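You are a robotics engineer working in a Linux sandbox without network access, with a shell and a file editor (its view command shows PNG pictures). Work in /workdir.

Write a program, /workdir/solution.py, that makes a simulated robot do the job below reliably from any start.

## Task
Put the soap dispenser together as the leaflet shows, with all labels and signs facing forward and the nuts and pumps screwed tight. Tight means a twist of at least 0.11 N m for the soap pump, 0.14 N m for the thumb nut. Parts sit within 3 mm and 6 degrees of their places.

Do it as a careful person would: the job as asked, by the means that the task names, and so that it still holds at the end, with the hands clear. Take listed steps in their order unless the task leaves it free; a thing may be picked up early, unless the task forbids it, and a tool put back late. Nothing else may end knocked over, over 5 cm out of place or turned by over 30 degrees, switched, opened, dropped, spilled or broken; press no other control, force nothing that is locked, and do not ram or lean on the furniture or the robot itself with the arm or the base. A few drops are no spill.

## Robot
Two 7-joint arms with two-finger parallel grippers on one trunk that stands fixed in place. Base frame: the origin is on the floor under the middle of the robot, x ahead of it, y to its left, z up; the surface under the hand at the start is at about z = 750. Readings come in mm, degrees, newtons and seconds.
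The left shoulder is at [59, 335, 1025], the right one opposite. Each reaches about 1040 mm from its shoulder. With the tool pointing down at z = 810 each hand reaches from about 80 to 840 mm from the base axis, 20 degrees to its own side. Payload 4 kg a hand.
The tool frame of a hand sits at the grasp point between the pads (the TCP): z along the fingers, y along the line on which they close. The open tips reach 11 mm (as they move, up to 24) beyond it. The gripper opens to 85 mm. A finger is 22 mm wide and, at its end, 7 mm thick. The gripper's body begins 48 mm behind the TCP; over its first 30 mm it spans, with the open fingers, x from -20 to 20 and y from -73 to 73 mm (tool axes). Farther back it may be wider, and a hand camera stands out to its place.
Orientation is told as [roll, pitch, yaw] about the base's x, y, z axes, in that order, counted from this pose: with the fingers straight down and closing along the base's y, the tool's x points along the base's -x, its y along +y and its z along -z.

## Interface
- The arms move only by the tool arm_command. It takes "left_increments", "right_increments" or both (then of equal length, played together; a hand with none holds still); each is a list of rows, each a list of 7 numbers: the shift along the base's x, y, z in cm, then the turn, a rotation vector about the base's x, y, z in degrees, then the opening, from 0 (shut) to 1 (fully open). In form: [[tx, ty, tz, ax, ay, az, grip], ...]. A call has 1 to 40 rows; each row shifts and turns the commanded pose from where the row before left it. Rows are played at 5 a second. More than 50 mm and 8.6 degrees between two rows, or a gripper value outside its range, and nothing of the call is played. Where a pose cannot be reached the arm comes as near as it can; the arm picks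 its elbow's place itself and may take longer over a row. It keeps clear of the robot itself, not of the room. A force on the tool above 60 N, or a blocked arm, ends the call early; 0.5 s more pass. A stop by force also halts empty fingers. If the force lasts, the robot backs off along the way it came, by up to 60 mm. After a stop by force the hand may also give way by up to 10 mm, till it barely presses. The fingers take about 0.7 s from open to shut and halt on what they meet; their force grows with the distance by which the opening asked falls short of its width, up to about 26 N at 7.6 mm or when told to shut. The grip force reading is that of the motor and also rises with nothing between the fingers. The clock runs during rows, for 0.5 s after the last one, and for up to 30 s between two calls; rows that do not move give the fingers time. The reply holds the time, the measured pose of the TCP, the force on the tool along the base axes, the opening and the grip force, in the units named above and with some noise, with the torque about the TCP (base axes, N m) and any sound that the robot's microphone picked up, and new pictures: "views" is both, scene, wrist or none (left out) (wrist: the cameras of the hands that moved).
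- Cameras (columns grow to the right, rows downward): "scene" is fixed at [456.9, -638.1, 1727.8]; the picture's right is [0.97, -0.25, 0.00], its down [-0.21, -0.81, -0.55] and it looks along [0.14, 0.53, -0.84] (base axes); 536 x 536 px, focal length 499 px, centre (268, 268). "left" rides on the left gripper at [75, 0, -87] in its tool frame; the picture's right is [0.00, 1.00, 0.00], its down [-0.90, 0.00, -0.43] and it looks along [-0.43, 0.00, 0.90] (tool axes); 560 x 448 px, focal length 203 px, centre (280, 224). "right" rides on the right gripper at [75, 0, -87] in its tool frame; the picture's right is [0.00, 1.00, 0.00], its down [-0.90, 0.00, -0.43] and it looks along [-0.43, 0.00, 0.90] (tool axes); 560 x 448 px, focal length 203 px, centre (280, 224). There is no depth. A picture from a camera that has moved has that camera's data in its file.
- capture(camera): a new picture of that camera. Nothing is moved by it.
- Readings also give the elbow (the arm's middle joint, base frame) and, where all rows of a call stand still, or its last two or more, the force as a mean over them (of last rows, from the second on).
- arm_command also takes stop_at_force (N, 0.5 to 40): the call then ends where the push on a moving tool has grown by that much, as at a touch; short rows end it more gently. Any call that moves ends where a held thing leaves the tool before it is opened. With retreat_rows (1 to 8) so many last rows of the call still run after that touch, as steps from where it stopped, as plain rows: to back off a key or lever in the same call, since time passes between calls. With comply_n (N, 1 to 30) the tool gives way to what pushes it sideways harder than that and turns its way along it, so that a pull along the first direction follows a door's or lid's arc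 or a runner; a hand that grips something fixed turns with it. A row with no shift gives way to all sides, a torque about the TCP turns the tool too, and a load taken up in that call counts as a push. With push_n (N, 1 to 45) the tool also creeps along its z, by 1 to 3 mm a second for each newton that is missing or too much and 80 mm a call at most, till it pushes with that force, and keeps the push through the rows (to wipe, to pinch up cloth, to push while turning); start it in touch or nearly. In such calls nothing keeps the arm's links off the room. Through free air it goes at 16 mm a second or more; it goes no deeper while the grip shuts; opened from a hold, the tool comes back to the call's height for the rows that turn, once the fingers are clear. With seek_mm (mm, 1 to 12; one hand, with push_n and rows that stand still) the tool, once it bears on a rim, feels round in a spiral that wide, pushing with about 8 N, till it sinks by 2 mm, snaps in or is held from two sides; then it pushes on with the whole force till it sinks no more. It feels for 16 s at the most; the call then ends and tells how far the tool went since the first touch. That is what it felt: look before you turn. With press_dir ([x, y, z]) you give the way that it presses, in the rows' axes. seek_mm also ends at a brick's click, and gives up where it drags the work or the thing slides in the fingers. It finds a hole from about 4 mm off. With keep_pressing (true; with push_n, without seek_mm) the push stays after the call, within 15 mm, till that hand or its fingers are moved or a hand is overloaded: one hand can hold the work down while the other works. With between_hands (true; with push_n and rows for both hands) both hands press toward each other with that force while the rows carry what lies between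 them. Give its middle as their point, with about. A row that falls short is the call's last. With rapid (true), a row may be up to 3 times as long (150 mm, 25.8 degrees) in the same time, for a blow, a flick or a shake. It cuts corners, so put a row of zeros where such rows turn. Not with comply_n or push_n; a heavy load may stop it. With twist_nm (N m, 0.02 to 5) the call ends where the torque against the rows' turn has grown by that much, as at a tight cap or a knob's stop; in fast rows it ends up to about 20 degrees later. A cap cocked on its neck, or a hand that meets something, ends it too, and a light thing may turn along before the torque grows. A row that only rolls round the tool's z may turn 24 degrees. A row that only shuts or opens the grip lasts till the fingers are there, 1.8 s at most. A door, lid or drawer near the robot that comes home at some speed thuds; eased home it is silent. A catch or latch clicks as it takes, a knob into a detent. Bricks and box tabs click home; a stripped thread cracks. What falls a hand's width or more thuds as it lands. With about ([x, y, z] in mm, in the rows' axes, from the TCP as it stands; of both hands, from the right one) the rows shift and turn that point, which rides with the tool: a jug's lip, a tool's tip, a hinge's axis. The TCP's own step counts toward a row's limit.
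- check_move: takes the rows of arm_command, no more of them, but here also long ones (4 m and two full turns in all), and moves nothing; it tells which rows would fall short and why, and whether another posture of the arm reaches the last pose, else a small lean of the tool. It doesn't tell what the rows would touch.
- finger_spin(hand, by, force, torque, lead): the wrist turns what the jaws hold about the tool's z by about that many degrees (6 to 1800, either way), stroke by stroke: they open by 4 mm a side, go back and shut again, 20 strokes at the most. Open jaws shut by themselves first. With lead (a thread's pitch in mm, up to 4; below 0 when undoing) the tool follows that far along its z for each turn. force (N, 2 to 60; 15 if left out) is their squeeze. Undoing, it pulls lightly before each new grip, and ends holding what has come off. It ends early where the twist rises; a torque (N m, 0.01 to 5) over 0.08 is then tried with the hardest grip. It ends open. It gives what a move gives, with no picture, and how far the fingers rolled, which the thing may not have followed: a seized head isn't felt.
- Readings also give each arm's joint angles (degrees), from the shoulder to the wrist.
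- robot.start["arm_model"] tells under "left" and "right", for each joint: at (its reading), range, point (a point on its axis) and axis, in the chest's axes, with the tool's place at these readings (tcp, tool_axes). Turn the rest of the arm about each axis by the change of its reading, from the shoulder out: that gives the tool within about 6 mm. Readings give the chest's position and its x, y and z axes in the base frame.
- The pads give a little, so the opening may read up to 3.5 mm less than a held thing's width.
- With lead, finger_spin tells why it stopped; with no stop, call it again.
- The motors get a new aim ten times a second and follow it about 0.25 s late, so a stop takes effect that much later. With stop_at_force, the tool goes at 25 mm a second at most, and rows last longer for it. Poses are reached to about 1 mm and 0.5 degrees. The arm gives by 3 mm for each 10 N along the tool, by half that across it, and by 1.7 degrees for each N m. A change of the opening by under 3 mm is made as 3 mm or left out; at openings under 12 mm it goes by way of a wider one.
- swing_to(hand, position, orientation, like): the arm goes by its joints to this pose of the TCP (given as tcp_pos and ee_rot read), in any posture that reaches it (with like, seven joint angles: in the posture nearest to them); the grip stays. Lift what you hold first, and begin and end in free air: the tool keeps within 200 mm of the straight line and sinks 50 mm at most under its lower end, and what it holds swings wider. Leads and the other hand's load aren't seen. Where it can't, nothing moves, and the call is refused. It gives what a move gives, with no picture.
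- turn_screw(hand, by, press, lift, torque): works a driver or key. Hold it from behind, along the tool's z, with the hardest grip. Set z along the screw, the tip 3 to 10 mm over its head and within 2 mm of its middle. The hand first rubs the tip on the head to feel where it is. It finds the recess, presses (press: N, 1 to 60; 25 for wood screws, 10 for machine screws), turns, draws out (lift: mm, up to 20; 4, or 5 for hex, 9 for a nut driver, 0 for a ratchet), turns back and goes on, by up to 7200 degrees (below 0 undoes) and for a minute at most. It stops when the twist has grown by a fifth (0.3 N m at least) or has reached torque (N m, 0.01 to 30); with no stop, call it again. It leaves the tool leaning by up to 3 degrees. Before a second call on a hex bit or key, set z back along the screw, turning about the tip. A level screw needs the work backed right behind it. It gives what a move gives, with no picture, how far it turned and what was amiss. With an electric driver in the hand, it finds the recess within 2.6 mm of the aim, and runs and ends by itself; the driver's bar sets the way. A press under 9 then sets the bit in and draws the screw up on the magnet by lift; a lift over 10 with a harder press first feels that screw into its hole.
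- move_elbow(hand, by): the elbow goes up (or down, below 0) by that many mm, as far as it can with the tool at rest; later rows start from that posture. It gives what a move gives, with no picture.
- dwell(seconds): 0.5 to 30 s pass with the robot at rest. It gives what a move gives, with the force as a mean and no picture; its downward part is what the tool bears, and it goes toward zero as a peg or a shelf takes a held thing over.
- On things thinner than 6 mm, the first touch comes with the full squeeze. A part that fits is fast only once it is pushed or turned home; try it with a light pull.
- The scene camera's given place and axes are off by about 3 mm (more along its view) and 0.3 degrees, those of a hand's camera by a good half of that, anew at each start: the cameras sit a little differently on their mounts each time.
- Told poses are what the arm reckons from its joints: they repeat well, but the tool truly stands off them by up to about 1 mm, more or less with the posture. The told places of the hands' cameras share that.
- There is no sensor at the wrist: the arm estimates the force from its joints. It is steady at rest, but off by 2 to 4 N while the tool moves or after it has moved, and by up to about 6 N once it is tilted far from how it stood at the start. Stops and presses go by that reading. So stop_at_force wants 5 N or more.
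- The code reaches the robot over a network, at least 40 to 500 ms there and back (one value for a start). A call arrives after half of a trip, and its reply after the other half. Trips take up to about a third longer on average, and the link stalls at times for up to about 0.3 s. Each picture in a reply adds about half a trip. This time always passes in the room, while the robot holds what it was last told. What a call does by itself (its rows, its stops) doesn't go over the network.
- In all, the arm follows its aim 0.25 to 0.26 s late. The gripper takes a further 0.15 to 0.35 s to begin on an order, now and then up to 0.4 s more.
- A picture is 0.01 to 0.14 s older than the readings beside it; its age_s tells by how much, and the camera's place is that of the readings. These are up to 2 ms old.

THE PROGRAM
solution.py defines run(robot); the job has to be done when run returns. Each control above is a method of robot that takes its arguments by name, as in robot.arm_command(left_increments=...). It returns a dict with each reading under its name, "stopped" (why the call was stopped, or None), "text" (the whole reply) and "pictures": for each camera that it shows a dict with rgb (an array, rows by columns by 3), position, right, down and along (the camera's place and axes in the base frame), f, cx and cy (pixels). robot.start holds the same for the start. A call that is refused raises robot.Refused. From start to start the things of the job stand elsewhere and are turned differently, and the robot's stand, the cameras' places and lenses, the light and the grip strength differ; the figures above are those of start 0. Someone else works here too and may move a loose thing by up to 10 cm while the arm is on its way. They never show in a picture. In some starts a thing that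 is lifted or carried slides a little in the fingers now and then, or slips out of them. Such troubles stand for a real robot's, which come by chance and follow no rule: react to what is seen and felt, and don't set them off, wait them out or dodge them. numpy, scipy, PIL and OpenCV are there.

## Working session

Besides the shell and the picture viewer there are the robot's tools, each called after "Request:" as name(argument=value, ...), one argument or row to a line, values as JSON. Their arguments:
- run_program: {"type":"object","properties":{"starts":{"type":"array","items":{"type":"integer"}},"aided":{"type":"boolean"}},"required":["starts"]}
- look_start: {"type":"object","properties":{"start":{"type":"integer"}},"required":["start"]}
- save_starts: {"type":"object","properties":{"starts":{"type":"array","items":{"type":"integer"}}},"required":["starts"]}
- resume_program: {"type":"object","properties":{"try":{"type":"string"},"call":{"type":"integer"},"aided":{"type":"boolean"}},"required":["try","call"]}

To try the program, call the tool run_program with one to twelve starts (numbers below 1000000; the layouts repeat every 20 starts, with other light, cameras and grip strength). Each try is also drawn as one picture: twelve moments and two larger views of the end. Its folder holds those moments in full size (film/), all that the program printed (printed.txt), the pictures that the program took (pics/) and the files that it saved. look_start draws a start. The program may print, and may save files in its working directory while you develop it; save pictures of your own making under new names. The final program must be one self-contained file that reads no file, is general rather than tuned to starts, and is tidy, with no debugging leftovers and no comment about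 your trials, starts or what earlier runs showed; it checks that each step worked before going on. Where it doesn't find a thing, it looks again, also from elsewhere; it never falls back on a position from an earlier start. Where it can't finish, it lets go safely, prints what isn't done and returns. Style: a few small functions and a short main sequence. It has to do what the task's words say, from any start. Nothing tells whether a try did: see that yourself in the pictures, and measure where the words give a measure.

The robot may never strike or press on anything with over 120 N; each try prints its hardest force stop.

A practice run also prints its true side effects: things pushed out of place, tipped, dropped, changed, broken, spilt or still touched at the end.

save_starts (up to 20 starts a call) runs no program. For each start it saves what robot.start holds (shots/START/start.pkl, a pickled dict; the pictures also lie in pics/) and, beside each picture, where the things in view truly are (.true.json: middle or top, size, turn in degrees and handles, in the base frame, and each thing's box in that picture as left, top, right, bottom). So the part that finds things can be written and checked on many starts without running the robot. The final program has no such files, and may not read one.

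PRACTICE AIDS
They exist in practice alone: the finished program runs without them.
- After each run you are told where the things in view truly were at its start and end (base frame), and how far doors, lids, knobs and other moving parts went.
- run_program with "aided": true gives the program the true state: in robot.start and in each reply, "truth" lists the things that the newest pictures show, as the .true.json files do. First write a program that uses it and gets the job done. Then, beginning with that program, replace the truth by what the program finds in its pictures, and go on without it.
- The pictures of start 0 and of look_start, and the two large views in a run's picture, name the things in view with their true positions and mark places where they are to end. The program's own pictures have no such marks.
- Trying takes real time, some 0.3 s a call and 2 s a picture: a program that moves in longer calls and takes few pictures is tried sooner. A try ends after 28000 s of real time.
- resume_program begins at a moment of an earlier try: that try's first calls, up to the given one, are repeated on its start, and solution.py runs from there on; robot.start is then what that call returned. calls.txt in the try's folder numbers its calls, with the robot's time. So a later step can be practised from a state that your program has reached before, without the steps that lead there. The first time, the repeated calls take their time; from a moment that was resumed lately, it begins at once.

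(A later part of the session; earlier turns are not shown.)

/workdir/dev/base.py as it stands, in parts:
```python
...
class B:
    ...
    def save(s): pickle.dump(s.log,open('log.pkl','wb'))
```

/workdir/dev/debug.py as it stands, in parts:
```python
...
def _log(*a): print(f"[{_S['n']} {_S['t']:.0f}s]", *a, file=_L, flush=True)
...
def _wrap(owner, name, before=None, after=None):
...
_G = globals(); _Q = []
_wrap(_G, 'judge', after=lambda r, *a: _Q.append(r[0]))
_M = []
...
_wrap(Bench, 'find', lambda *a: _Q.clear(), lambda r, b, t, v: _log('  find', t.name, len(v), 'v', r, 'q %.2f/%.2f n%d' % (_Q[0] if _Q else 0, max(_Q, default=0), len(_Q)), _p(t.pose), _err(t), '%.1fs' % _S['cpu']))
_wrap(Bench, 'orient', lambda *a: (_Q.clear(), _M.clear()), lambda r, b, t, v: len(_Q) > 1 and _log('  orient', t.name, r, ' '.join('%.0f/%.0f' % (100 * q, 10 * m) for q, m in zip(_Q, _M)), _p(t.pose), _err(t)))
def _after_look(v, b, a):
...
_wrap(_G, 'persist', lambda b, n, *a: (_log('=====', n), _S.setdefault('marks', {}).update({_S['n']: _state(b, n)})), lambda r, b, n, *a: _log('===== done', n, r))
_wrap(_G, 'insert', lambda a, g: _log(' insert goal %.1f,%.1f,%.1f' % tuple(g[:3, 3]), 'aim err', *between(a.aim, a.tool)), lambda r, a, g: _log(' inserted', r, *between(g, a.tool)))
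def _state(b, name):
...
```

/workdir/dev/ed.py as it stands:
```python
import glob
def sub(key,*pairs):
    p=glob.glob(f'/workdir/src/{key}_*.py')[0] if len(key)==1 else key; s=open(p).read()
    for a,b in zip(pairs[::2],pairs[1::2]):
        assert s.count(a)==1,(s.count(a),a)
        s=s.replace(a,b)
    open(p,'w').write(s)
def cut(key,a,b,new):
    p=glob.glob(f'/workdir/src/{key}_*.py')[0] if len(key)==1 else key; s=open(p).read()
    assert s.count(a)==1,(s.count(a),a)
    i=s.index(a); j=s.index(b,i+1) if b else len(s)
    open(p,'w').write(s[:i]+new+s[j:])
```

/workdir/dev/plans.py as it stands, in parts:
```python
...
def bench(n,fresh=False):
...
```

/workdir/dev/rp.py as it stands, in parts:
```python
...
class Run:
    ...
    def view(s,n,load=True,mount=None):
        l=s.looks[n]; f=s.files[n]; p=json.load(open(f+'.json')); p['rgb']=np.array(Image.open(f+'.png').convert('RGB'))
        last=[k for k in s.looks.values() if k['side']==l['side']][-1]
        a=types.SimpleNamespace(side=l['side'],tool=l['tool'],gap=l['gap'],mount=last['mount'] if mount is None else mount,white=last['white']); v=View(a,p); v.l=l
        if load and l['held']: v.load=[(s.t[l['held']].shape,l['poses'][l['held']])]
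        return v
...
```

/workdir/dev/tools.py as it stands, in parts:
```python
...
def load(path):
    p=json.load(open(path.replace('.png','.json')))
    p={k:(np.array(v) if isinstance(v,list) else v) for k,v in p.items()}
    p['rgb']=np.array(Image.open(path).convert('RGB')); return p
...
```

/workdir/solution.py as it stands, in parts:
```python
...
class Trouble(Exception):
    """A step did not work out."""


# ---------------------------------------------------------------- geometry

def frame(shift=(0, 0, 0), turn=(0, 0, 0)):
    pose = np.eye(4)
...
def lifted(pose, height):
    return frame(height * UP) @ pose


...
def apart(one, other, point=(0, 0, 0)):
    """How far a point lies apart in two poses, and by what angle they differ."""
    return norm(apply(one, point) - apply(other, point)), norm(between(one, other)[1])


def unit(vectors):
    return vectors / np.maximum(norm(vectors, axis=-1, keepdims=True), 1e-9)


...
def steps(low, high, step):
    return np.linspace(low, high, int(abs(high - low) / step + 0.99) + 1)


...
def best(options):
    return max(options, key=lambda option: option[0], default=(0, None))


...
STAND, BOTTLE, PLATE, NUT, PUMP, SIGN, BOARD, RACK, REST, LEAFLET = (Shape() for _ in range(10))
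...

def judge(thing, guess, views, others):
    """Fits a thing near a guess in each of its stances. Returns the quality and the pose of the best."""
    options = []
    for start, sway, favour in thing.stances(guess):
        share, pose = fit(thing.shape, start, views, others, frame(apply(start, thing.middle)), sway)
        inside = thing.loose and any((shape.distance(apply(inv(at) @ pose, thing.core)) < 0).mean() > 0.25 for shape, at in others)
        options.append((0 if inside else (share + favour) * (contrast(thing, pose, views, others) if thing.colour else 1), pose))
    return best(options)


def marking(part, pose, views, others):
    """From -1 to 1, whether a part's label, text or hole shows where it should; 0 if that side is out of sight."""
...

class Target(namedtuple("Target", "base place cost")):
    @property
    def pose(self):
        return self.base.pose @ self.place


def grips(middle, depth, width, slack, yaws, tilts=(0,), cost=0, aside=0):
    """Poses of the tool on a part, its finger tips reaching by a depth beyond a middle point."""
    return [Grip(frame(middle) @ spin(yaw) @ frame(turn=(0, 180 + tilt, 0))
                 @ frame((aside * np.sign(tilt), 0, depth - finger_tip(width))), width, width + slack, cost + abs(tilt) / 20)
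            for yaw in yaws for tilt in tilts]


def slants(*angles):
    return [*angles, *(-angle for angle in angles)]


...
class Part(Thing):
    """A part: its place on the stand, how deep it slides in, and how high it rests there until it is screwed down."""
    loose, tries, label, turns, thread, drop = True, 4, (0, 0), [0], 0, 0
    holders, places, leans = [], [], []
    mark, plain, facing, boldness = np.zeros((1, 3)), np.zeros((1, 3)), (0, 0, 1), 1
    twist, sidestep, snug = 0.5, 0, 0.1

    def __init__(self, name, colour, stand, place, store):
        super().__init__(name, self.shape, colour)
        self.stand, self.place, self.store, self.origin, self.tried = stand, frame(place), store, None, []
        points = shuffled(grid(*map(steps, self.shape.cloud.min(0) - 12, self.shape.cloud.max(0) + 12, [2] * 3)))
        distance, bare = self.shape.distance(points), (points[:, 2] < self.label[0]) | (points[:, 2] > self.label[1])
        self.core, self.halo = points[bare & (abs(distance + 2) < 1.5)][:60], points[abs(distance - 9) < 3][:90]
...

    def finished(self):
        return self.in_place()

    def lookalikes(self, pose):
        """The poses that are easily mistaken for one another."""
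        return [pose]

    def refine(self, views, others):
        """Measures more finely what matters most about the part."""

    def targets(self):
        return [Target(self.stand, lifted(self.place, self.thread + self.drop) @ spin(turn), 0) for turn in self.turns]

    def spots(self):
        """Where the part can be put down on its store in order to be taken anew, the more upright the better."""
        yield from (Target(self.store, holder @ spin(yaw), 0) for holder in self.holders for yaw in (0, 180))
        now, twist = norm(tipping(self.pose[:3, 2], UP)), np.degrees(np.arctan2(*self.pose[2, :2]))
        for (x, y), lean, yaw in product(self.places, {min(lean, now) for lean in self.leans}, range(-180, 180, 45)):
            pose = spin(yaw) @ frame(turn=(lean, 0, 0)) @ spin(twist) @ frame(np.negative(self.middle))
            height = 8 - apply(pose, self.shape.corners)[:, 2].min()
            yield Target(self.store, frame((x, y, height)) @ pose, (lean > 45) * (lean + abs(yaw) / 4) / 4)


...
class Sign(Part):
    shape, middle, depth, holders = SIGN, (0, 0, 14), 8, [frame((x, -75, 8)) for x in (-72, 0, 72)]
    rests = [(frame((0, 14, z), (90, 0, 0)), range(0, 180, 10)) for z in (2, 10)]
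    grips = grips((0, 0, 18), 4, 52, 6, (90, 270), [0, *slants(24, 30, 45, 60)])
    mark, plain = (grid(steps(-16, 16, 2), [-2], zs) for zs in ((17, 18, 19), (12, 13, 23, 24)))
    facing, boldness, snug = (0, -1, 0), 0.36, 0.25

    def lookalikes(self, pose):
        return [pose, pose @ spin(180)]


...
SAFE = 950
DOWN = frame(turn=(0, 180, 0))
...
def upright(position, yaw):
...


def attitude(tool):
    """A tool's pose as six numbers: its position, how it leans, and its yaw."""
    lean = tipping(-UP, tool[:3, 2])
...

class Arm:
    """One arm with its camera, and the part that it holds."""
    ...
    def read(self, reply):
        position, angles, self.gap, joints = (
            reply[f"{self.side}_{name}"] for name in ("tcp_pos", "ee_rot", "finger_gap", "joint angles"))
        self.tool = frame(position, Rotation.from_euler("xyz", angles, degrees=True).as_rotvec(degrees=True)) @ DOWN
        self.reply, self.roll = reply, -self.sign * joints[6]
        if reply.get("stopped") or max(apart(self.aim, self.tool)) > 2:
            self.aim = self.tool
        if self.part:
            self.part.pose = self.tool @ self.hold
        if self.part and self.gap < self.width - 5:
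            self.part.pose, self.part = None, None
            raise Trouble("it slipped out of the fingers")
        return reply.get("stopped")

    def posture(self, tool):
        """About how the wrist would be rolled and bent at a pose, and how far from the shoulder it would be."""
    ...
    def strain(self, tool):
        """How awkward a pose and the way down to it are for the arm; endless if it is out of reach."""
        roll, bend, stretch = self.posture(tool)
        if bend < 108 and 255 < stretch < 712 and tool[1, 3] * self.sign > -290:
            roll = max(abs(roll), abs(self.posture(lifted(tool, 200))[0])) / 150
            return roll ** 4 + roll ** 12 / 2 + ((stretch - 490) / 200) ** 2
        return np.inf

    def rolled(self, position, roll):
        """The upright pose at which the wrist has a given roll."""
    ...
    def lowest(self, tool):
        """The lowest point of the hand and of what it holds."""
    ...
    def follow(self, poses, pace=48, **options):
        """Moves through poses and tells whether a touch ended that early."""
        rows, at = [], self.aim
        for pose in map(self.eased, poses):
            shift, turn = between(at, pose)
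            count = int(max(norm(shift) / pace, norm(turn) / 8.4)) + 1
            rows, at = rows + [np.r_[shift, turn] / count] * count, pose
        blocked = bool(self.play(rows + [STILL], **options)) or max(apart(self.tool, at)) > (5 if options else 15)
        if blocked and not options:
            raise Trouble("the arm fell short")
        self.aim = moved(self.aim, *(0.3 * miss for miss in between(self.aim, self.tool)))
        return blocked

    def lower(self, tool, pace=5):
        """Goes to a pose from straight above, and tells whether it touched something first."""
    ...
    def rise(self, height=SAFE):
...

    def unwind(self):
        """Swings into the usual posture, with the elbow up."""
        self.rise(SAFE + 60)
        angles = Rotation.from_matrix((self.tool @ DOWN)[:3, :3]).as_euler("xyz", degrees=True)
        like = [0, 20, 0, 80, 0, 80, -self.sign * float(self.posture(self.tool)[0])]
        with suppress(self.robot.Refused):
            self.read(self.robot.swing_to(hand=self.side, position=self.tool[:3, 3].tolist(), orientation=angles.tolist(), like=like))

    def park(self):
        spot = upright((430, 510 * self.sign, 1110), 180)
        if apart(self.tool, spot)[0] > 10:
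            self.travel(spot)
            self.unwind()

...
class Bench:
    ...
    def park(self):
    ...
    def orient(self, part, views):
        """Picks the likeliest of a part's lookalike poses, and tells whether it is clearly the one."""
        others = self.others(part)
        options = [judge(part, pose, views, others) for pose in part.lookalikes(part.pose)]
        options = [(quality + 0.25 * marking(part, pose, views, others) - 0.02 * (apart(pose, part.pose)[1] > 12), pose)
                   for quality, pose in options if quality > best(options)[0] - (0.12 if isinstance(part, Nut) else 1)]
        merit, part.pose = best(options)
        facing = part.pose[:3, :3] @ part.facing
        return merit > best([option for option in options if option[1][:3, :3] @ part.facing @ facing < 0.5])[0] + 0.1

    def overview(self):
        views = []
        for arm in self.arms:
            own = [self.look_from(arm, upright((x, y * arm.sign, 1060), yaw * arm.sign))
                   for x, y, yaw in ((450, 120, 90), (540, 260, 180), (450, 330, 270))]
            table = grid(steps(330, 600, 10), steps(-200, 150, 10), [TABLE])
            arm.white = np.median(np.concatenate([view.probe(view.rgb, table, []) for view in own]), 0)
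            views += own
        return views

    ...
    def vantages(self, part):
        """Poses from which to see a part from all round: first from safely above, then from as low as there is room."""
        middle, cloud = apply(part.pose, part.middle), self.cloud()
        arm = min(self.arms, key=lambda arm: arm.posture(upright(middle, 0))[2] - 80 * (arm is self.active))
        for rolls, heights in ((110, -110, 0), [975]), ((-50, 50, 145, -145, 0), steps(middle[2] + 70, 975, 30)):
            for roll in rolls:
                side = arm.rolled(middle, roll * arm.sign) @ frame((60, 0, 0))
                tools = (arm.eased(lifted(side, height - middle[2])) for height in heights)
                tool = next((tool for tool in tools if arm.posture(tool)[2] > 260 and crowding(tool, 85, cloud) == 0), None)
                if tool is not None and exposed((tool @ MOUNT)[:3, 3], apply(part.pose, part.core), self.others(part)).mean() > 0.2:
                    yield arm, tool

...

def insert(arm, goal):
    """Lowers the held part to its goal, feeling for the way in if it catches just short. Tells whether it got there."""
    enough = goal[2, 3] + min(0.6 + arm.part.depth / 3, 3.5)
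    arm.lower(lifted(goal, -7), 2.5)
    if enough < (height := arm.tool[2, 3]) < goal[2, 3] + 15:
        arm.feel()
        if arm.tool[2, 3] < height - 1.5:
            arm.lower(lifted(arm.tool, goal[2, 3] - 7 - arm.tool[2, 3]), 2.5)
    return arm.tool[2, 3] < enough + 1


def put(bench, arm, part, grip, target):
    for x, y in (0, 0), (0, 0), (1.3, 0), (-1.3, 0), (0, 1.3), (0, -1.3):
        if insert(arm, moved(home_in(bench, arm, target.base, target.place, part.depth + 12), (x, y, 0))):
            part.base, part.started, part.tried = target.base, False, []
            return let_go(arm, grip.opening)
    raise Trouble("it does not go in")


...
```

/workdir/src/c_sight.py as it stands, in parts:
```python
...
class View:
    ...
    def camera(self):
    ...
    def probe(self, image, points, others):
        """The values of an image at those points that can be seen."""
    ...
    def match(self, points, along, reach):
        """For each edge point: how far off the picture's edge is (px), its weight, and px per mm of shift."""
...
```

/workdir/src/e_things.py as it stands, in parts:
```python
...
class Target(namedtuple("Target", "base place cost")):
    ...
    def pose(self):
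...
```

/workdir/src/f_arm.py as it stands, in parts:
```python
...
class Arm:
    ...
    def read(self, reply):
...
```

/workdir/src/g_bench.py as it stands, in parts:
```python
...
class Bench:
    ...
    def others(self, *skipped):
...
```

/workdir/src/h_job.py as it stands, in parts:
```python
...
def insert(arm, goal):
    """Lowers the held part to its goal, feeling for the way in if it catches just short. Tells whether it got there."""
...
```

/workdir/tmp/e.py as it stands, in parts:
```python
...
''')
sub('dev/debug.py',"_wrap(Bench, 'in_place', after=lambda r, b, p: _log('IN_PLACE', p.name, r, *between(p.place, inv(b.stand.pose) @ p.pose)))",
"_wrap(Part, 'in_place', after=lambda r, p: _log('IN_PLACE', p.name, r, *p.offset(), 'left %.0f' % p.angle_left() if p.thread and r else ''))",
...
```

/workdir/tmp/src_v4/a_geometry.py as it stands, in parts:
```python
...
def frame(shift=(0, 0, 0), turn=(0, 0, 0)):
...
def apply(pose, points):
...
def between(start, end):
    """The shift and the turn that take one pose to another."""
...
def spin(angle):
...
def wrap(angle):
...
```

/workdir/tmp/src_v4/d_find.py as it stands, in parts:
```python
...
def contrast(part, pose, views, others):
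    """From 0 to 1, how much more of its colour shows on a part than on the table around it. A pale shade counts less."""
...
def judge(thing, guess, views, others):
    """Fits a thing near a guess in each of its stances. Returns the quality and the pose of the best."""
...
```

View /workdir/tmp/a.png

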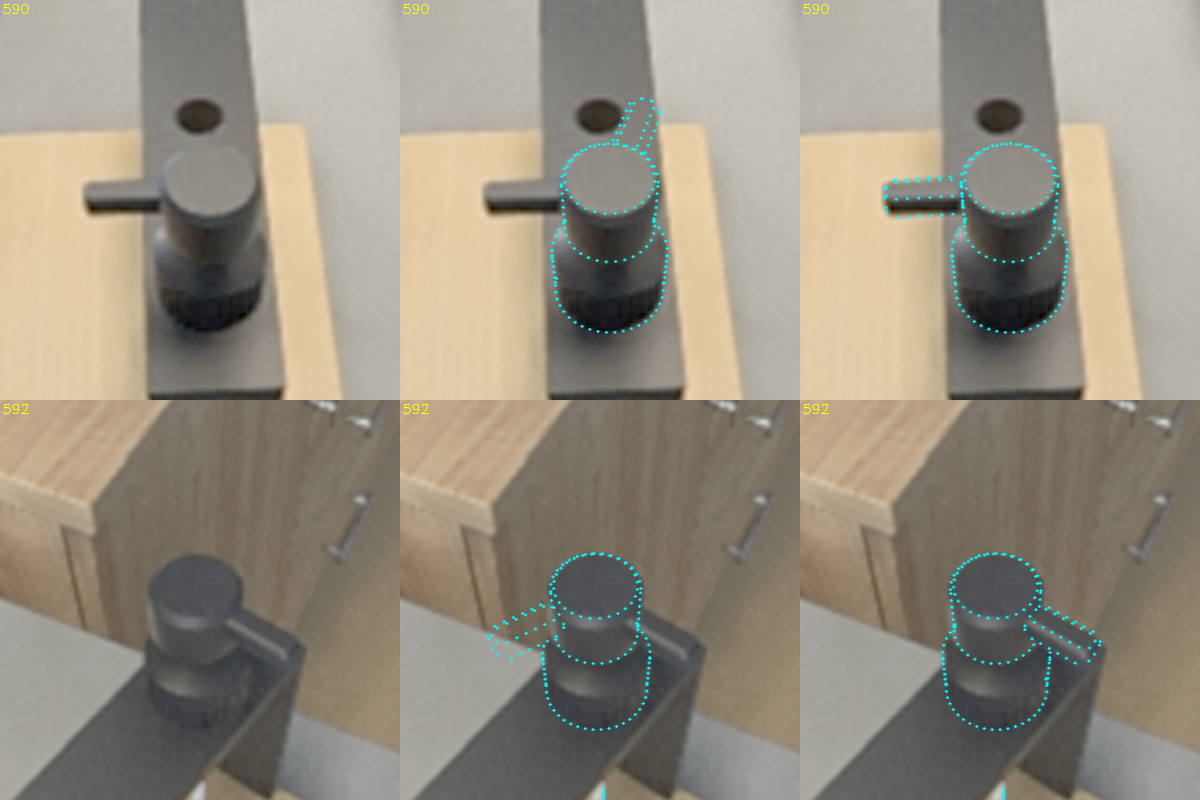

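```bash
cd /workdir && cat dev/reg.py | head -60; cat > tmp/f2.py <<'E'
import sys; sys.path.insert(0,'/workdir/dev')
from reg import *
import re
for run in sys.argv[1:]:
    R=Run(run); L=open(R.dir+'/debug.txt').read().split('\n'); nv=2; seen=set()
    for l in L:
        m=re.match(r'\[(\d+) \d+s\]   find (.* pump) (\d+) v',l)
        if m: nv=int(m[3])
        m=re.match(r'\[(\d+) \d+s\]   orient (.* pump) ',l)
        if not m or int(m[1])<40: continue
        n=int(m[1]); N=[k for k in R.looks if k<=n][-nv:]; nxt=min([k for k in R.looks if k>n],default=n)
        V=[R.view(k) for k in N]; b=R.bench(nxt); t=R.t[m[2]]; t.origin=frame()
        if t.pose is None: continue
        T=[u for u in R.looks[n]['truth'] if 'soap pump' in u['name']]
        if not T: continue
        u=min(T,key=lambda u:norm(apply(t.pose,(0,-7.5,-26))-u['centre']))
        if norm(apply(t.pose,(0,-7.5,-26))-u['centre'])>20 or R.looks[nxt]['held']: continue
        key=(m[2],round(t.pose[0,3]/10),round(t.pose[2,3]/5))
        if key in seen: continue
        seen.add(key)
        p0=t.pose@spin(u['yaw']-np.degrees(np.arctan2(t.pose[1,0],t.pose[0,0]))); O=b.others(t)
        res=[]
        for a in range(0,360,20):
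            q,p=judge(t,p0@spin(a),V,O); c=contrast(t,p,V,O); res.append((q,q/max(c,1e-3),c,abs(wrap(between(frame(),inv(p0)@p)[1][2]))))
        r=np.array(res); near=r[:,3]<12; far=r[:,3]>25
        if not near.any(): print(run,n,'no near'); continue
        print(run,n,m[2][:5],'z%.0f'%t.pose[2,3],'margin q %.2f share %.2f'%(r[near,0].max()-r[far,0].max(),r[near,1].max()-r[far,1].max()),'c %.2f..%.2f'%(r[:,2].min(),r[:,2].max()),flush=True)
E
(OMP_NUM_THREADS=1 python3 tmp/f2.py 043_start{49,51,54,55,58,59} > tmp/f2a.txt &
OMP_NUM_THREADS=1 python3 tmp/f2.py 043_start{62,64,65,66,70,76} > tmp/f2b.txt; wait); cat tmp/f2?.txt | wc -l; cat tmp/f2?.txt | sort -k7 -n | head -8; echo; cat tmp/f2?.txt | sort -k9 -n | head -8
```

```text
"""offline regression: reg.py hold|find runs..."""
import sys,re; sys.path.insert(0,'/workdir/dev')
from rp import *
import rp
MID = {STAND: (0, 0, 67.5), BOTTLE: (0, 0, 67.5), PLATE: (0, 0, 4), NUT: (0, 0, 7), PUMP: (0, -7.5, -26), SIGN: (0, 0, 14), BOARD: (0, 0, 8), RACK: (0, 0, 59), LEAFLET: (0, 0, 133), REST: (0, 0, 10)}
def err(t,pose,truth):
    key='soap pump' if t.shape is PUMP else 'thumb nut' if t.shape is NUT else t.name
    c=apply(pose,MID[t.shape]); T=[u for u in truth if key in u['name']]
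    if not T: return None
    u=min(T,key=lambda u:norm(c-u['centre'])); tilt=np.degrees(np.arccos(np.clip(pose[2,2],-1,1)))
    y=wrap(np.degrees(np.arctan2(pose[1,0],pose[0,0]))-u['yaw']); y={NUT:0,PLATE:wrap(2*y)/2,SIGN:wrap(2*y)/2,BOTTLE:wrap(4*y)/4}.get(t.shape,y)*(u['tilt']<30)
    return np.r_[c-u['centre'],y,tilt-(min(u['tilt'],180-u['tilt']) if t.shape is PLATE else u['tilt'])]
def bad(e): return bool(e is not None and (norm(e[:2])>2.3 or abs(e[2])>2.5 or abs(e[3])>3.5 or abs(e[4])>3))
np.set_printoptions(precision=1,suppress=True,linewidth=200)
def holds(run,only=''):
    R=Run(run)
    for n,l in R.looks.items():
        if not l['held'] or only not in l['held']: continue
        t=R.t[l['held']]; v=R.view(n,False); t.pose=old=l['tool']@l['before']
        a=types.SimpleNamespace(part=t,tool=l['tool'],hold=l['before'],gap=l['gap']); Arm.check_hold(a,v)
        s=[fit(t.shape,p,[v],[],l['tool'],(0.2,0.2,0.2,.01,.01,.01))[0] for p in (old,t.pose)]; e0,e1=err(t,old,l['truth']),err(t,t.pose,l['truth'])
        if max(apart(old,t.pose))>.01 or bad(e1) or max(apart(l['hold'],l['before']))>.01: print(run[4:],n,t.name,'n%d'%len(v.contour(t.shape,old,[])[0]),'%.2f %.2f'%tuple(s),e0,e1,'BAD'*bad(e1),flush=True)
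def episodes(run):
    R=Run(run); N=list(R.looks); picked=set(); seen=set()
    for line in open(R.dir+'/debug.txt'):
        if m:=re.match(r'\[(\d+) \d+s\]  picked (.*) [lr] -?\d',line): picked.add(m[2])
        if m:=re.match(r'\[(\d+) \d+s\]   find (.*) (\d+) v',line):
            n,name,k=int(m[1]),m[2],int(m[3]); i=N.index(n) if n in N else None
            if i is None or i<12 or not R.t[name].loose or R.looks[n]['poses'][name] is None or (n,name) in seen: continue
            seen.add((n,name)); L=N[i-k+1:i+1]; b=R.bench(n); t=R.t[name]; t.pose=R.looks[L[0]]['poses'][name]; t.origin=t.pose if name in picked else None
            if t.pose is not None: yield R,b,t,L
def finds(run,only='',top=1300):
    tot=nb=0
    for R,b,t,L in episodes(run):
        if only not in t.name or L[-1]>top: continue
        V=[R.view(n) for n in L]; q,p=judge(t,t.pose,V,b.others(t)); truth=sum((R.looks[n]['truth'] for n in L),[]); e0,e=err(t,t.pose,truth),err(t,p,truth); tot+=1
        if bad(e) or q<.5: nb+=1; print(run[4:],L[-1],t.name,len(L),'v q%.2f'%q,e0,e,'BAD'*bad(e),flush=True)
    print(run,nb,'of',tot)
if __name__=='__main__':
    for r in sys.argv[3:]: dict(hold=holds,find=finds)[sys.argv[1]](r,sys.argv[2])
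110
043_start58 592 body  z868 margin q -0.09 share 0.10 c 0.60..1.00
043_start66 558 shamp z882 margin q 0.04 share 0.04 c 1.00..1.00
043_start49 559 condi z869 margin q 0.05 share 0.05 c 1.00..1.00
043_start58 510 shamp z882 margin q 0.05 share 0.05 c 1.00..1.00
043_start65 238 body  z869 margin q 0.05 share 0.05 c 1.00..1.00
043_start76 637 body  z887 margin q 0.05 share 0.05 c 1.00..1.00
043_start54 654 condi z888 margin q 0.06 share 0.06 c 1.00..1.00
043_start55 530 condi z869 margin q 0.06 share 0.06 c 1.00..1.00

043_start66 558 shamp z882 margin q 0.04 share 0.04 c 1.00..1.00
043_start49 559 condi z869 margin q 0.05 share 0.05 c 1.00..1.00
043_start58 510 shamp z882 margin q 0.05 share 0.05 c 1.00..1.00
043_start65 238 body  z869 margin q 0.05 share 0.05 c 1.00..1.00
043_start76 637 body  z887 margin q 0.05 share 0.05 c 1.00..1.00
043_start54 654 condi z888 margin q 0.06 share 0.06 c 1.00..1.00
043_start55 530 condi z869 margin q 0.06 share 0.06 c 1.00..1.00
043_start62 564 condi z868 margin q 0.06 share 0.06 c 1.00..1.00
```

```bash
cd /workdir && n=$(grep -n "TROUBLE" runs/043_start64/debug.txt | head -1 | cut -d: -f1); sed -n "$((n-22)),$((n+14))p" runs/043_start64/debug.txt | grep -v "find\|orient\|IN_PLACE" | cut -c1-330
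```

```text
[879 2334s]  look l 490.2,440.0,975.6 lean -0,0 yaw 179 roll -18/-8
[882 2344s]  look l 468.2,394.6,841.8 lean 0,-0 yaw 129 roll -55/-48
[882 2344s] PLAN body wash sign left grip [-0.  -6.8 33.3 24.  -0.  90. ] to stand 70.0,-35.0,12.0 y0.0 t0.0 rolls -17 -56 0.1s
[886 2356s]  look l 422.7,443.1,971.3 lean 0,-24 yaw 0 roll 139/157
[889 2366s]  look l 423.5,443.1,822.3 lean 0,-24 yaw 0 roll 40/-9
[892 2372s]  picked body wash sign l 423.7,443.3,804.8 lean 0,-24 yaw 0 roll 33/-15 gap 52.0
[893 2376s]  unwind l 423.1,442.8,983.0 lean -0,-24 yaw -0 roll 19/157 [-97.6, 27.6, -96.0, 122.8, -140.7, -40.8, -18.9]
[894 2378s] REFUSED swing_to it found no way there; nothing moved
[894 2378s]      -> l 423.0,442.5,1042.5 lean -0,-24 yaw -0 roll 16/158 [-103.8, 28.6, -107.4, 114.8, -145.4, -52.9, -15.8]
[895 2386s]    > arm_command l  left hand out of reach, approached as far as the arm can: row 38 (row 38: joint 6, 7 at its end (1 is at the shoulder); short by 7.0 mm and 7.0 degrees) [377.5, 103.9, 996.8] F [1.3, -0.1, 0.3] [-0.11, 0.36, 0.03] gap 52.0
[896 2387s]    > arm_command l  left hand out of reach, approached as far as the arm can: row 1 (row 1: joint 6, 7 at its end (1 is at the shoulder); short by 8.0 mm and 8.0 degrees) [376.5, 104.0, 996.8] F [1.1, 0.6, 0.0] [-0.09, 0.5, -0.06] gap 52.0
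[896 2387s] TROUBLE the arm fell short @ follow<travel<look_from<home_in<put<advance<persist
[896 2387s]  unwind l 376.5,104.0,996.8 lean -7,-23 yaw 64 roll -175/-49 [-2.2, 70.5, -127.8, 119.8, -103.3, -117.3, 175.3]
[897 2388s]    > arm_command l  left hand out of reach, approached as far as the arm can: row 1 (row 1: joint 6, 7 at its end (1 is at the shoulder); short by 19.0 mm and 0.0 degrees) [375.0, 103.6, 1005.3] F [1.6, -0.2, -0.3] [0.05, 0.25, -0.11] gap 52.0
[897 2388s] TROUBLE the arm fell short @ follow<rise<unwind<travel<recover<persist
[897 2388s]  unwind l 375.0,103.6,1005.3 lean -7,-23 yaw 64 roll -176/-50 [-2.2, 69.4, -128.3, 118.8, -104.1, -117.4, 175.7]
[898 2389s]    > arm_command l  left hand out of reach, approached as far as the arm can: row 1 (row 1: joint 6, 7 at its end (1 is at the shoulder); short by 13.0 mm and 0.0 degrees) [373.0, 102.8, 1015.7] F [1.5, -0.2, -0.8] [-0.15, 0.25, -0.12] gap 52.0
[898 2389s] TROUBLE the arm fell short @ follow<rise<unwind<travel<recover<persist
[898 2389s] ===== done body wash sign False
[898 2389s] ===== body wash sign
[898 2389s]  unwind l 373.0,102.8,1015.7 lean -7,-23 yaw 64 roll -175/-49 [-2.0, 67.7, -128.5, 117.7, -105.0, -117.6, 175.4]
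[899 2390s]    > arm_command l  left hand out of reach, approached as far as the arm can: row 1 (row 1: joint 6, 7 at its end (1 is at the shoulder); short by 30.0 mm and 0.0 degrees) [371.6, 103.1, 1021.3] F [0.8, -0.5, -1.0] [-0.13, 0.23, -0.2] gap 52.0
[899 2390s] TROUBLE the arm fell short @ follow<rise<unwind<travel<recover<persist
[899 2390s]  unwind l 371.6,103.1,1021.3 lean -7,-23 yaw 64 roll -176/-50 [-2.1, 67.1, -128.9, 117.1, -105.6, -117.7, 175.6]
[900 2391s]    > arm_command l  left hand out of reach, approached as far as the arm can: row 1 (row 1: joint 6, 7 at its end (1 is at the shoulder); short by 21.0 mm and 0.0 degrees) [369.7, 102.8, 1030.5] F [0.6, 0.0, 0.1] [-0.05, 0.33, -0.16] gap 52.0
[900 2391s] TROUBLE the arm fell short @ follow<rise<unwind<travel<recover<persist
```

```bash
cd /workdir && cat > tmp/f3.py <<'E'
import sys,pickle,glob,numpy as np
np.set_printoptions(precision=0,suppress=True,linewidth=200)
d=pickle.load(open('/workdir/runs/%s/looks.pkl'%sys.argv[1],'rb'))
for n,name,side,r in d['calls']:
    if int(sys.argv[2])<=n<=int(sys.argv[3]): print(n,name[:5],side[0],np.array(r[side+'_tcp_pos']),np.array(r[side+'_ee_rot']),np.array(r[side+'_joint angles']),np.array(r[side+'_elbow']),(r['stopped'] or '')[:30])
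E
grep -c . runs/043_start64/debug.txt; grep "TROUBLE" runs/043_start64/debug.txt | head -1
```

```text
818
[896 2387s] TROUBLE the arm fell short @ follow<travel<look_from<home_in<put<advance<persist
```

```bash
cd /workdir && python3 tmp/f3.py 043_start64 880 894; python3 - <<'E'
import pickle,numpy as np
s=pickle.load(open('/workdir/data/20.pkl','rb'))[0][1]
m=s['arm_model']['left']
print(type(m), list(m.keys()) if isinstance(m,dict) else len(m))
print(m)
E
cat > tmp/f4.py <<'E'
import sys,pickle,glob,numpy as np
np.set_printoptions(precision=0,suppress=True,linewidth=200)
for f in sorted(glob.glob('/workdir/runs/04[123]*/looks.pkl')):
    d=pickle.load(open(f,'rb')); J=np.array([r[side+'_joint angles'] for n,name,side,r in d['calls']]); N=[c[0] for c in d['calls']]
    low=[N[i] for i in np.flatnonzero(J[:,5]<15)]
    if low: print(f.split('/')[-2],len(low),'min j6 %.0f'%J[:,5].min(),low[:12])
E
python3 tmp/f4.py
```

```text
880 arm_c l [468. 396. 961.] [ -0.   0. 129.] [-15.  19.  -7. 100.   3.  61.  57.] [ 193.  371. 1422.] 
881 arm_c l [468. 394. 842.] [  0.   0. 129.] [-14.  30.  -6. 110.   5.  41.  55.] [ 263.  385. 1389.] 
882 arm_c l [468. 395. 842.] [ -0.   0. 129.] [-14.  30.  -6. 110.   5.  41.  55.] [ 263.  385. 1389.] 
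883 arm_c l [468. 395. 842.] [ -0.   0. 129.] [-14.  30.  -6. 110.   5.  41.  55.] [ 263.  385. 1389.] 
884 arm_c l [468. 395. 969.] [ -0.   0. 129.] [-15.  19.  -8.  99.   3.  62.  57.] [ 189.  371. 1423.] 
885 arm_c l [423. 443. 971.] [  0. -24.   0.] [  -4.    1.   22.  126.  -20.   32. -139.] [  71.  337. 1445.] 
886 arm_c l [423. 443. 971.] [  0. -24.   0.] [  -4.    1.   22.  126.  -20.   32. -139.] [  71.  337. 1445.] 
887 arm_c l [423. 443. 972.] [  0. -24.   0.] [  -4.    1.   22.  126.  -20.   33. -139.] [  71.  337. 1445.] 
888 arm_c l [423. 443. 822.] [  0. -24.   0.] [ -22.   25.    4.  139. -116.   13.  -40.] [ 220.  402. 1407.] 
889 arm_c l [424. 443. 822.] [  0. -24.   0.] [ -22.   25.    4.  139. -116.   13.  -40.] [ 220.  402. 1407.] 
890 arm_c l [423. 443. 791.] [  0. -24.   0.] [ -14.   32.   14.  141. -127.   22.  -28.] [ 272.  391. 1383.] 
891 arm_c l [423. 443. 791.] [  0. -24.   0.] [ -15.   31.   14.  141. -127.   22.  -29.] [ 272.  391. 1383.] 
892 arm_c l [424. 443. 805.] [  0. -24.   0.] [ -17.   28.   11.  140. -123.   18.  -33.] [ 250.  394. 1395.] 
893 arm_c l [423. 443. 983.] [  0. -24.  -0.] [ -98.   28.  -96.  123. -141.  -41.  -19.] [  23.  516. 1401.] 
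894 arm_c l [ 423.  442. 1042.] [  0. -24.  -0.] [-104.   29. -107.  115. -145.  -53.  -16.] [  -0.  517. 1397.] 
<class 'dict'> ['at', 'range', 'point', 'axis', 'slides', 'tcp', 'tool_axes']
{'at': [-19.52, 22.39, -61.78, 86.87, 19.76, 82.56, 136.83], 'range': [[-175.0, 175.0], [-126.0, 126.0], [-175.0, 175.0], [2.0, 145.0], [-175.0, 175.0], [-117.0, 117.0], [-175.0, 175.0]], 'point': [[60.0, 330.0, -128.4], [58.2, 335.1, 0.0], [131.6, 367.9, 194.5], [203.3, 390.1, 391.2], [350.5, 244.5, 366.3], [427.2, 172.7, 352.6], [427.0, 172.5, 185.2]], 'axis': [[0.0, 0.0, -1.0], [-0.3341, 0.9425, 0.0], [0.3591, 0.1273, 0.9246], [0.6099, 0.7179, -0.3357], [0.725, -0.6765, -0.1294], [0.6821, 0.7312, -0.0005], [-0.0002, -0.0005, -1.0]], 'slides': [False, False, False, False, False, False, False], 'tcp': [427.0, 172.4, 43.1], 'tool_axes': [[-1.0, -0.0028, 0.0002], [-0.0028, 1.0, -0.0005], [-0.0002, -0.0005, -1.0]]}
041_start13 6 min j6 -4 [390, 391, 392, 393, 394, 395]
041_start20 5 min j6 8 [205, 206, 207, 208, 209]
041_start6 5 min j6 2 [1339, 1340, 1341, 1342, 1343]
042_start13 10 min j6 -30 [1112, 1113, 1114, 1115, 1116, 1204, 1205, 1206, 1207, 1208]
042_start20 15 min j6 -24 [201, 202, 203, 204, 205, 1062, 1063, 1064, 1065, 1066, 1071, 1072]
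043_start54 20 min j6 -17 [793, 794, 795, 796, 797, 837, 838, 839, 840, 841, 861, 862]
043_start58 15 min j6 -26 [822, 823, 824, 825, 826, 904, 905, 906, 907, 908, 948, 949]
043_start62 8 min j6 -7 [258, 259, 260, 775, 776, 777, 778, 779]
043_start64 32 min j6 -118 [774, 775, 776, 777, 778, 854, 855, 858, 888, 889, 893, 894]
043_start66 5 min j6 -2 [783, 784, 785, 786, 787]
043_start76 12 min j6 -31 [715, 716, 755, 756, 757, 758, 759, 810, 811, 812, 813, 814]
```

```bash
cd /workdir && cat build.sh; cp solution.py tmp/solution_043.py; cat src/[a-h]* > solution.py; cat >> solution.py <<'E'

def run(robot):
    arm = Arm(robot, "left")
    print(arm.reply["left_joint angles"], attitude(arm.tool))
    goals = [("park", upright((430, 510, 1110), 180)), ("park high", upright((430, 510, 1200), 180)), ("here up", arm.rolled(arm.tool[:3, 3], 0)),
             ("mid", arm.rolled((500, 335, 1110), 0))]
    for name, tool in goals:
        angles = Rotation.from_matrix((tool @ DOWN)[:3, :3]).as_euler("xyz", degrees=True)
        like = [0, 20, 0, 80, 0, 80, -arm.sign * float(arm.posture(tool)[0])]
        try:
            r = robot.swing_to(hand="left", position=tool[:3, 3].tolist(), orientation=angles.tolist(), like=like)
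            arm.read(r); print(name, "OK", r["left_joint angles"], attitude(arm.tool), r["left_finger_gap"], r["stopped"], r["time"])
            break
        except robot.Refused as e:
            print(name, "refused", e)
E
```

```text
#!/bin/bash
cd /workdir; cat src/[a-h]_*.py > solution.py
for f in "$@"; do cat dev/$f.py >> solution.py; done
python3 -m py_compile solution.py && rm -rf __pycache__; wc -l solution.py
```

Request:
resume_program(
  try="043_start64",
  call=894,
)

```text
start 64: the program ran to its end; ended at 2378 s after 4 calls; force stops 0; side effects: soap sign2 is still touched; picture: runs/044_start64/film.png
truly, at the start (base frame, mm): dispenser stand middle [430.0, 54.0, 817.0], turned -112.0 degrees; shampoo refill middle [560.0, 166.0, 779.0], turned -177.0 degrees; shampoo sign middle [430.0, 370.0, 772.0], turned -90.0 degrees; conditioner refill middle [545.0, 448.0, 825.0], turned -95.0 degrees; conditioner sign middle [430.0, 298.0, 772.0], turned -90.0 degrees; body wash refill middle [565.0, 370.0, 825.0], turned -87.0 degrees; body wash sign middle [430.0, 442.0, 772.0], turned -90.0 degrees; lock plate middle [634.0, 59.0, 774.0], turned -90.0 degrees; soap pump middle [459.0, -161.0, 842.0], turned -90.0 degrees; soap pump middle [458.0, -231.0, 842.0], turned -90.0 degrees; soap pump middle [457.0, -301.0, 842.0], turned -90.0 degrees; thumb nut middle [456.0, -370.0, 757.0], turned 76.0 degrees; thumb nut middle [408.0, -369.0, 757.0], turned 0.0 degrees; refill board middle [505.0, 370.0, 758.0], turned -90.0 degrees; pump board middle [426.0, -231.0, 809.0], turned -90.0 degrees; plate rest middle [634.0, 59.0, 760.0], turned -90.0 degrees
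truly, at the end (base frame, mm): dispenser stand middle [430.0, 54.0, 817.0], turned -113.0 degrees; shampoo refill middle [470.0, 113.0, 829.0], turned -114.0 degrees; shampoo sign middle [423.0, 133.0, 776.0], turned -113.0 degrees; conditioner refill middle [443.0, 49.0, 829.0], turned -114.0 degrees; conditioner sign middle [396.0, 68.0, 776.0], turned -112.0 degrees; body wash refill middle [417.0, -16.0, 829.0], turned -114.0 degrees; body wash sign middle [431.0, 442.0, 1024.0], turned -90.0 degrees; lock plate middle [444.0, 48.0, 872.0], turned -113.0 degrees; soap pump middle [409.0, -13.0, 855.0], turned -112.0 degrees; soap pump middle [463.0, 116.0, 855.0], turned -113.0 degrees; soap pump middle [436.0, 52.0, 855.0], turned -113.0 degrees; thumb nut middle [395.0, -67.0, 883.0], turned -94.0 degrees; thumb nut middle [491.0, 164.0, 883.0], turned 148.0 degrees; refill board middle [505.0, 370.0, 758.0], turned -90.0 degrees; pump board middle [426.0, -231.0, 809.0], turned -90.0 degrees
[-103.8, 28.6, -107.4, 114.8, -145.4, -52.9, -15.8] [ 4.23000000e+02  4.42600000e+02  1.04260000e+03 -8.37756340e-02
 -2.39998538e+01 -2.00000000e-01]
park refused it found no way there; nothing moved
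park high refused it found no way there; nothing moved
here up refused it found no way there; nothing moved
mid refused it found no way there; nothing moved
```

```bash
cd /workdir && cp -r src tmp/src_v5 && cat > tmp/f5.py <<'E'
import sys; sys.path.insert(0,'/workdir/dev')
from reg import *
out=[]
for run in sys.argv[2:]:
    R=Run(run); N=list(R.looks)
    for n in N[::1]:
        l=R.looks[n]
        if l['held'] or (n>40 and n<N[-1]-330): continue
        v=None
        for u in l['truth']:
            if 'sign' not in u['name'] or u['tilt']>3: continue
            b=R.bench(max(n,N[13])); t=R.t[u['name']]
            if t.pose is None or norm(apply(t.pose,t.middle)-u['centre'])>3: continue
            pose=t.pose if abs(wrap(np.degrees(np.arctan2(t.pose[1,0],t.pose[0,0]))-u['yaw']))<90 else t.pose@spin(180)
            v=v or R.view(n)
            for k,p in enumerate((pose,pose@spin(180),pose@frame((0,0,27.8),(0,180,0)))):
                sight=apply(inv(p),v.camera[:3,3])-t.mark.mean(0); w=max(sight@t.facing/norm(sight)-.3,0)*(300/norm(sight))**2
                if w<=0: continue
                O=b.others(t)+[(t.shape,p)]
                mark,plain=(v.probe(v.rgb,apply(p,q),O).min(1) for q in (t.mark,t.plain))
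                if min(len(mark),len(plain))>3: out.append((k,w,np.log((mark.mean()+.02)/(np.median(plain)+.02)),'scb'.index(u['name'][0]),int(run[-2:]),n))
np.save(sys.argv[1],out)
E
(OMP_NUM_THREADS=1 python3 tmp/f5.py tmp/f5a 043_start{49,51,54,55,58,59} &
OMP_NUM_THREADS=1 python3 tmp/f5.py tmp/f5b 043_start{62,64,65,66,70,76}; wait); python3 - <<'E'
import numpy as np
np.set_printoptions(precision=2,suppress=True,linewidth=200)
d=np.r_[np.load('/workdir/tmp/f5a.npy'),np.load('/workdir/tmp/f5b.npy')]
for lo,hi in ((0,.05),(.05,.15),(.15,.4),(.4,1),(1,9)):
    for k in range(3):
        s=d[(d[:,0]==k)&(d[:,1]>lo)&(d[:,1]<=hi)]
        if len(s): print(lo,hi,['text','back','upside'][k],len(s),np.percentile(s[:,2],[0,5,25,50,75,95,100]))
for c in range(3):
    print(c,[np.percentile(d[(d[:,0]==k)&(d[:,1]>.15)&(d[:,3]==c),2],[5,50,95]) for k in range(3)])
E
```

```text
0 0.05 text 74 [-0.62 -0.24  0.08  0.24  0.42  0.58  0.86]
0 0.05 back 57 [-0.49 -0.32 -0.07 -0.01  0.04  0.12  0.18]
0 0.05 upside 78 [-1.1  -0.86 -0.53 -0.38 -0.22  0.04  0.56]
0.05 0.15 text 147 [-0.41  0.12  0.31  0.44  0.6   0.8   1.09]
0.05 0.15 back 133 [-1.13 -0.15 -0.04  0.01  0.05  0.15  1.27]
0.05 0.15 upside 133 [-1.31 -1.01 -0.74 -0.56 -0.41 -0.23 -0.02]
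0.15 0.4 text 37 [0.44 0.51 0.72 0.8  0.89 1.01 1.04]
0.15 0.4 back 43 [-0.1  -0.02  0.04  0.07  0.1   0.2   0.23]
0.15 0.4 upside 47 [-1.58 -1.3  -0.81 -0.68 -0.5  -0.33 -0.26]
0.4 1 text 96 [0.52 0.57 0.68 0.8  0.89 1.09 1.2 ]
0.4 1 back 84 [0.01 0.03 0.05 0.06 0.09 0.16 0.18]
0.4 1 upside 84 [-1.38 -1.12 -0.83 -0.65 -0.49 -0.39 -0.21]
1 9 text 56 [0.57 0.62 0.7  0.79 0.95 1.05 1.11]
1 9 back 13 [-0.   -0.    0.03  0.05  0.06  0.09  0.09]
1 9 upside 56 [-1.3  -1.25 -1.03 -0.87 -0.7  -0.53 -0.43]
0 [array([0.63, 0.81, 0.99]), array([0.02, 0.05, 0.09]), array([-1.08, -0.75, -0.37])]
1 [array([0.66, 0.9 , 1.11]), array([-0.01,  0.08,  0.17]), array([-1.3 , -0.83, -0.42])]
2 [array([0.54, 0.66, 0.78]), array([0.02, 0.06, 0.17]), array([-0.9 , -0.68, -0.31])]
```

```bash
cd /workdir && cat > tmp/ed1.py <<'E'
import sys; sys.path.insert(0,'/workdir/dev')
from ed import *
sub('d','''def judge(thing, guess, views, others):''','''def judge(thing, guess, views, others, coloured=True):''',
 '''        options.append((0 if inside else (share + favour) * (contrast(thing, pose, views, others) if thing.colour else 1), pose))
''','''        tint = contrast(thing, pose, views, others) if thing.colour and coloured else 1
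        options.append((0 if inside else (share + favour) * tint, pose))
''')
sub('e','''class Target(namedtuple("Target", "base place cost")):
''','''class Target(namedtuple("Target", "base place cost socket", defaults=(0, True))):
''',
'''    holders, places, leans = [], [], []
''','''    holders, places, leans, faces = [], [], [], []
''',
'''        """The poses that are easily mistaken for one another."""
        return [pose]
''','''        """The poses that are easily mistaken for one another."""
        return [pose]

    def compare(self, pose, views, others):
        """How well a lookalike fits, and its pose. If they all have the same outline, only the marking tells."""
        return 0, pose
''',
'''@ spin(turn), 0) for turn in self.turns]''','''@ spin(turn)) for turn in self.turns]''',
'''holder @ spin(yaw), 0) for holder''','''holder @ spin(yaw)) for holder''',
'''(lean > 45) * (lean + abs(yaw) / 4) / 4)''','''(lean > 45) * (lean + abs(yaw) / 4) / 4, False)''',
'''    def finished(self):
        return self.tightened

''','''    def compare(self, pose, views, others):
        return judge(self, pose, views, others)

    def finished(self):
        return self.tightened

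''',
'''    def refine(self, views, others):
        """The spout's''','''    def compare(self, pose, views, others):
        return judge(self, pose, views, others, coloured=False)

    def refine(self, views, others):
        """The spout's''',
'''    grips = grips((0, 0, 18), 4, 52, 6, (90, 270), [0, *slants(24, 30, 45, 60)])
''','''    grips = (grips((0, 0, 18), 4, 52, 6, (90, 270), [0, *slants(24, 30, 45, 60)])
             + grips((0, 0, 24), 1.3, 52, 6, (90, 270), slants(45, 60), 6, -10)
             + grips((0, 0, 4), 1.3, 52, 6, (90, 270), slants(120, 135), 3, 10))
''',
'''    facing, boldness, snug = (0, -1, 0), 0.36, 0.25

    def lookalikes(self, pose):
        return [pose, pose @ spin(180)]
''','''    facing, faces, boldness, snug = (0, -1, 0), (0, 180), 0.33, 0.25

    def lookalikes(self, pose):
        inverted = [pose @ frame((0, 0, 28), (0, 180, 0))] * bool(self.origin is not None or pose[2, 2] < 0.9)
        return [start @ spin(angle) for start in (pose, *inverted) for angle in (0, 180)]

    def spots(self):
        """A sign that stands on its head is first laid on its back."""
        yield from super().spots()
        for x, yaw in product((-55, 55), range(0, 360, 45)) if self.pose[2, 2] < 0 else ():
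            yield Target(self.store, frame((x, 30, 10)) @ spin(yaw) @ frame((0, -14, 0), (-90, 0, 0)), 0, False)
''')
sub('f','''            roll = max(abs(roll), abs(self.posture(lifted(tool, 200))[0])) / 150
            return roll ** 4 + roll ** 12 / 2 + ((stretch - 490) / 200) ** 2
''','''            rolls, bends, _ = np.transpose([self.posture(lifted(tool, z)) for z in (0, 70, 140, 200)])
            roll = abs(rolls).max() / 150
            return roll ** 4 + roll ** 12 / 2 + (20 / (bends.min() + 5)) ** 2 + ((stretch - 490) / 200) ** 2
''','''        roll, bend, stretch = self.posture(tool)
''','''        _, bend, stretch = self.posture(tool)
''',
'''        position, angles, self.gap, joints = (''','''        position, angles, self.gap, self.joints = (''',
'''-self.sign * joints[6]''','''-self.sign * self.joints[6]''')
cut('f','    def unwind(self):','    def park(self):','''    def tool_at(self, joints):
        """Where the tool is at some joint angles."""
        model, tool = self.robot.start["arm_model"][self.side], frame(self.robot.start["chest position"])
        for at, point, axis, angle in zip(model["at"], model["point"], model["axis"], joints):
            tool = tool @ frame(point, np.multiply(axis, angle - at)) @ frame(np.negative(point))
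        return tool @ frame(model["tcp"], Rotation.from_matrix(model["tool_axes"]).inv().as_rotvec(degrees=True))

    def swing(self, tool, like):
        """Goes to a pose by the joints, and tells whether there was a way."""
        angles = Rotation.from_matrix((tool @ DOWN)[:3, :3]).as_euler("xyz", degrees=True)
        with suppress(self.robot.Refused):
            self.read(self.robot.swing_to(hand=self.side, position=tool[:3, 3].tolist(), orientation=angles.tolist(), like=like))
            return True

    def unwind(self):
        """Swings into the usual posture, with the elbow up. A wrist that is bent backwards takes several swings."""
        self.rise(SAFE + 60)
        if not self.swing(self.tool, [0, 20, 0, 80, 0, 80, -self.sign * float(self.posture(self.tool)[0])]) and self.joints[5] < 0:
            for joints in np.linspace(self.joints, [0, 0, 0, 75, 0, 105, 0], 7)[1:]:
                self.swing(self.tool_at(joints), joints.tolist())

''')
sub('f','''        self.rise(SAFE + 60)
        if not''','''        with suppress(Blocked):
            self.rise(SAFE + 60)
        if not''','''raise Trouble("the arm fell short")''','''raise Blocked("the arm fell short")''')
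sub('a','''    """A step did not work out."""
''','''    """A step did not work out."""


class Blocked(Trouble):
    """The arm did not get to where it was sent."""
''')
cut('g','        others = self.others(part)\n        options = [judge','    def overview','''        others, habit = self.others(part), 0.1 if part.base is self.stand and not part.thread else 0.02
        options = [part.compare(pose, views, others) for pose in part.lookalikes(part.pose)]
        options = [(quality + 0.25 * marking(part, pose, views, others) - habit * (apart(pose, part.pose)[1] > 12), pose)
                   for quality, pose in options if quality > best(options)[0] - 0.12]
        merit, part.pose = best(options)
        pointer = unit(part.mark.mean(0) - part.middle)
        return all(merit > other + 0.1 for other, pose in options if (pose[:3, :3] @ pointer) @ (part.pose[:3, :3] @ pointer) < 0.65)

''')
sub('g','''        for rolls, heights in ((110, -110, 0), [975]), ((-50, 50, 145, -145, 0), steps(middle[2] + 70, 975, 30)):
''','''        faces = [np.clip(arm.sign * arm.posture(part.pose @ upright(part.middle, yaw + 90))[0], -150, 150) for yaw in part.faces]
        for rolls, heights in ((110, -110, 0), [975]), ((*faces, -50, 50, 145, -145, 0), steps(middle[2] + 70, 975, 30)):
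''')
sub('h','''def insert(arm, goal):
    """Lowers the held part to its goal, feeling for the way in if it catches just short. Tells whether it got there."""
    enough = goal[2, 3] + min(0.6 + arm.part.depth / 3, 3.5)
    arm.lower(lifted(goal, -7), 2.5)
    if enough < (height := arm.tool[2, 3]) < goal[2, 3] + 15:
''','''def insert(arm, goal, socket):
    """Lowers the held part to its goal, feeling for the way in if it catches on a rim. Tells whether it got there."""
    enough = goal[2, 3] + (min(0.6 + arm.part.depth / 3, 3.5) if socket else 7)
    arm.lower(lifted(goal, -7), 2.5)
    if socket and enough < (height := arm.tool[2, 3]) < goal[2, 3] + 15:
''','''part.depth + 12), (x, y, 0))):''','''part.depth + 12), (x, y, 0)), target.socket):''')
sub('dev/debug.py',"'insert', lambda a, g: _log","'insert', lambda a, g, s: _log","lambda r, a, g: _log(' inserted'","lambda r, a, g, s: _log(' inserted'",
 "_wrap(_G, 'judge', after=lambda r, *a: _Q.append(r[0]))","_wrap(_G, 'judge', after=lambda r, *a, **k: _Q.append(r[0]))",
 "len(_Q) > 1 and _log('  orient', t.name, r, ' '.join('%.0f/%.0f' % (100 * q, 10 * m) for q, m in zip(_Q, _M)),","t.shape is not PLATE and _log('  orient', t.name, r, ' '.join('%.0f' % (100 * q) for q in sorted(_Q)[::-1][:4]), 'm', ' '.join('%.0f' % (10 * m) for m in _M[:5]),")
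E
python3 tmp/ed1.py && ./build.sh && cat >> solution.py <<'E'

def run(robot):
    arm = Arm(robot, "left")
    np.set_printoptions(precision=0, suppress=True)
    print(list(robot.start))
    print(arm.joints, attitude(arm.tool), apart(arm.tool, arm.tool_at(arm.joints)))
    swing = arm.swing
    def logged(tool, like):
        r = swing(tool, like); print(r, np.array(like), np.array(arm.joints), attitude(arm.tool), arm.lowest(arm.tool), arm.gap); return r
    arm.swing = logged; arm.opening = 0
    arm.unwind()
E
python3 - <<'E'
import pickle
s=pickle.load(open('/workdir/data/20.pkl','rb'))[0][1]; print(list(s))
E
```

```text
1305 solution.py
['stopped', 'text', 'time', 'left_tcp_pos', 'left_ee_rot', 'left_ft_force', 'left_ft_torque', 'left_finger_gap', 'left_grip_force', 'left_joint angles', 'left_elbow', 'right_tcp_pos', 'right_ee_rot', 'right_ft_force', 'right_ft_torque', 'right_finger_gap', 'right_grip_force', 'right_joint angles', 'right_elbow', 'chest position', 'chest axes', 'truth', 'pictures', 'arm_model']
```

```bash
cd /workdir && python3 - <<'E'
import pickle
s=pickle.load(open('/workdir/data/20.pkl','rb'))[0][1]
t=open('solution.py').read().replace('''    print(list(robot.start))\n''','''    print("arm_model" in robot.start); robot.start.setdefault("arm_model", %r)\n'''%s['arm_model'])
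open('solution.py','w').write(t)
E
```

```text
(no output)
```

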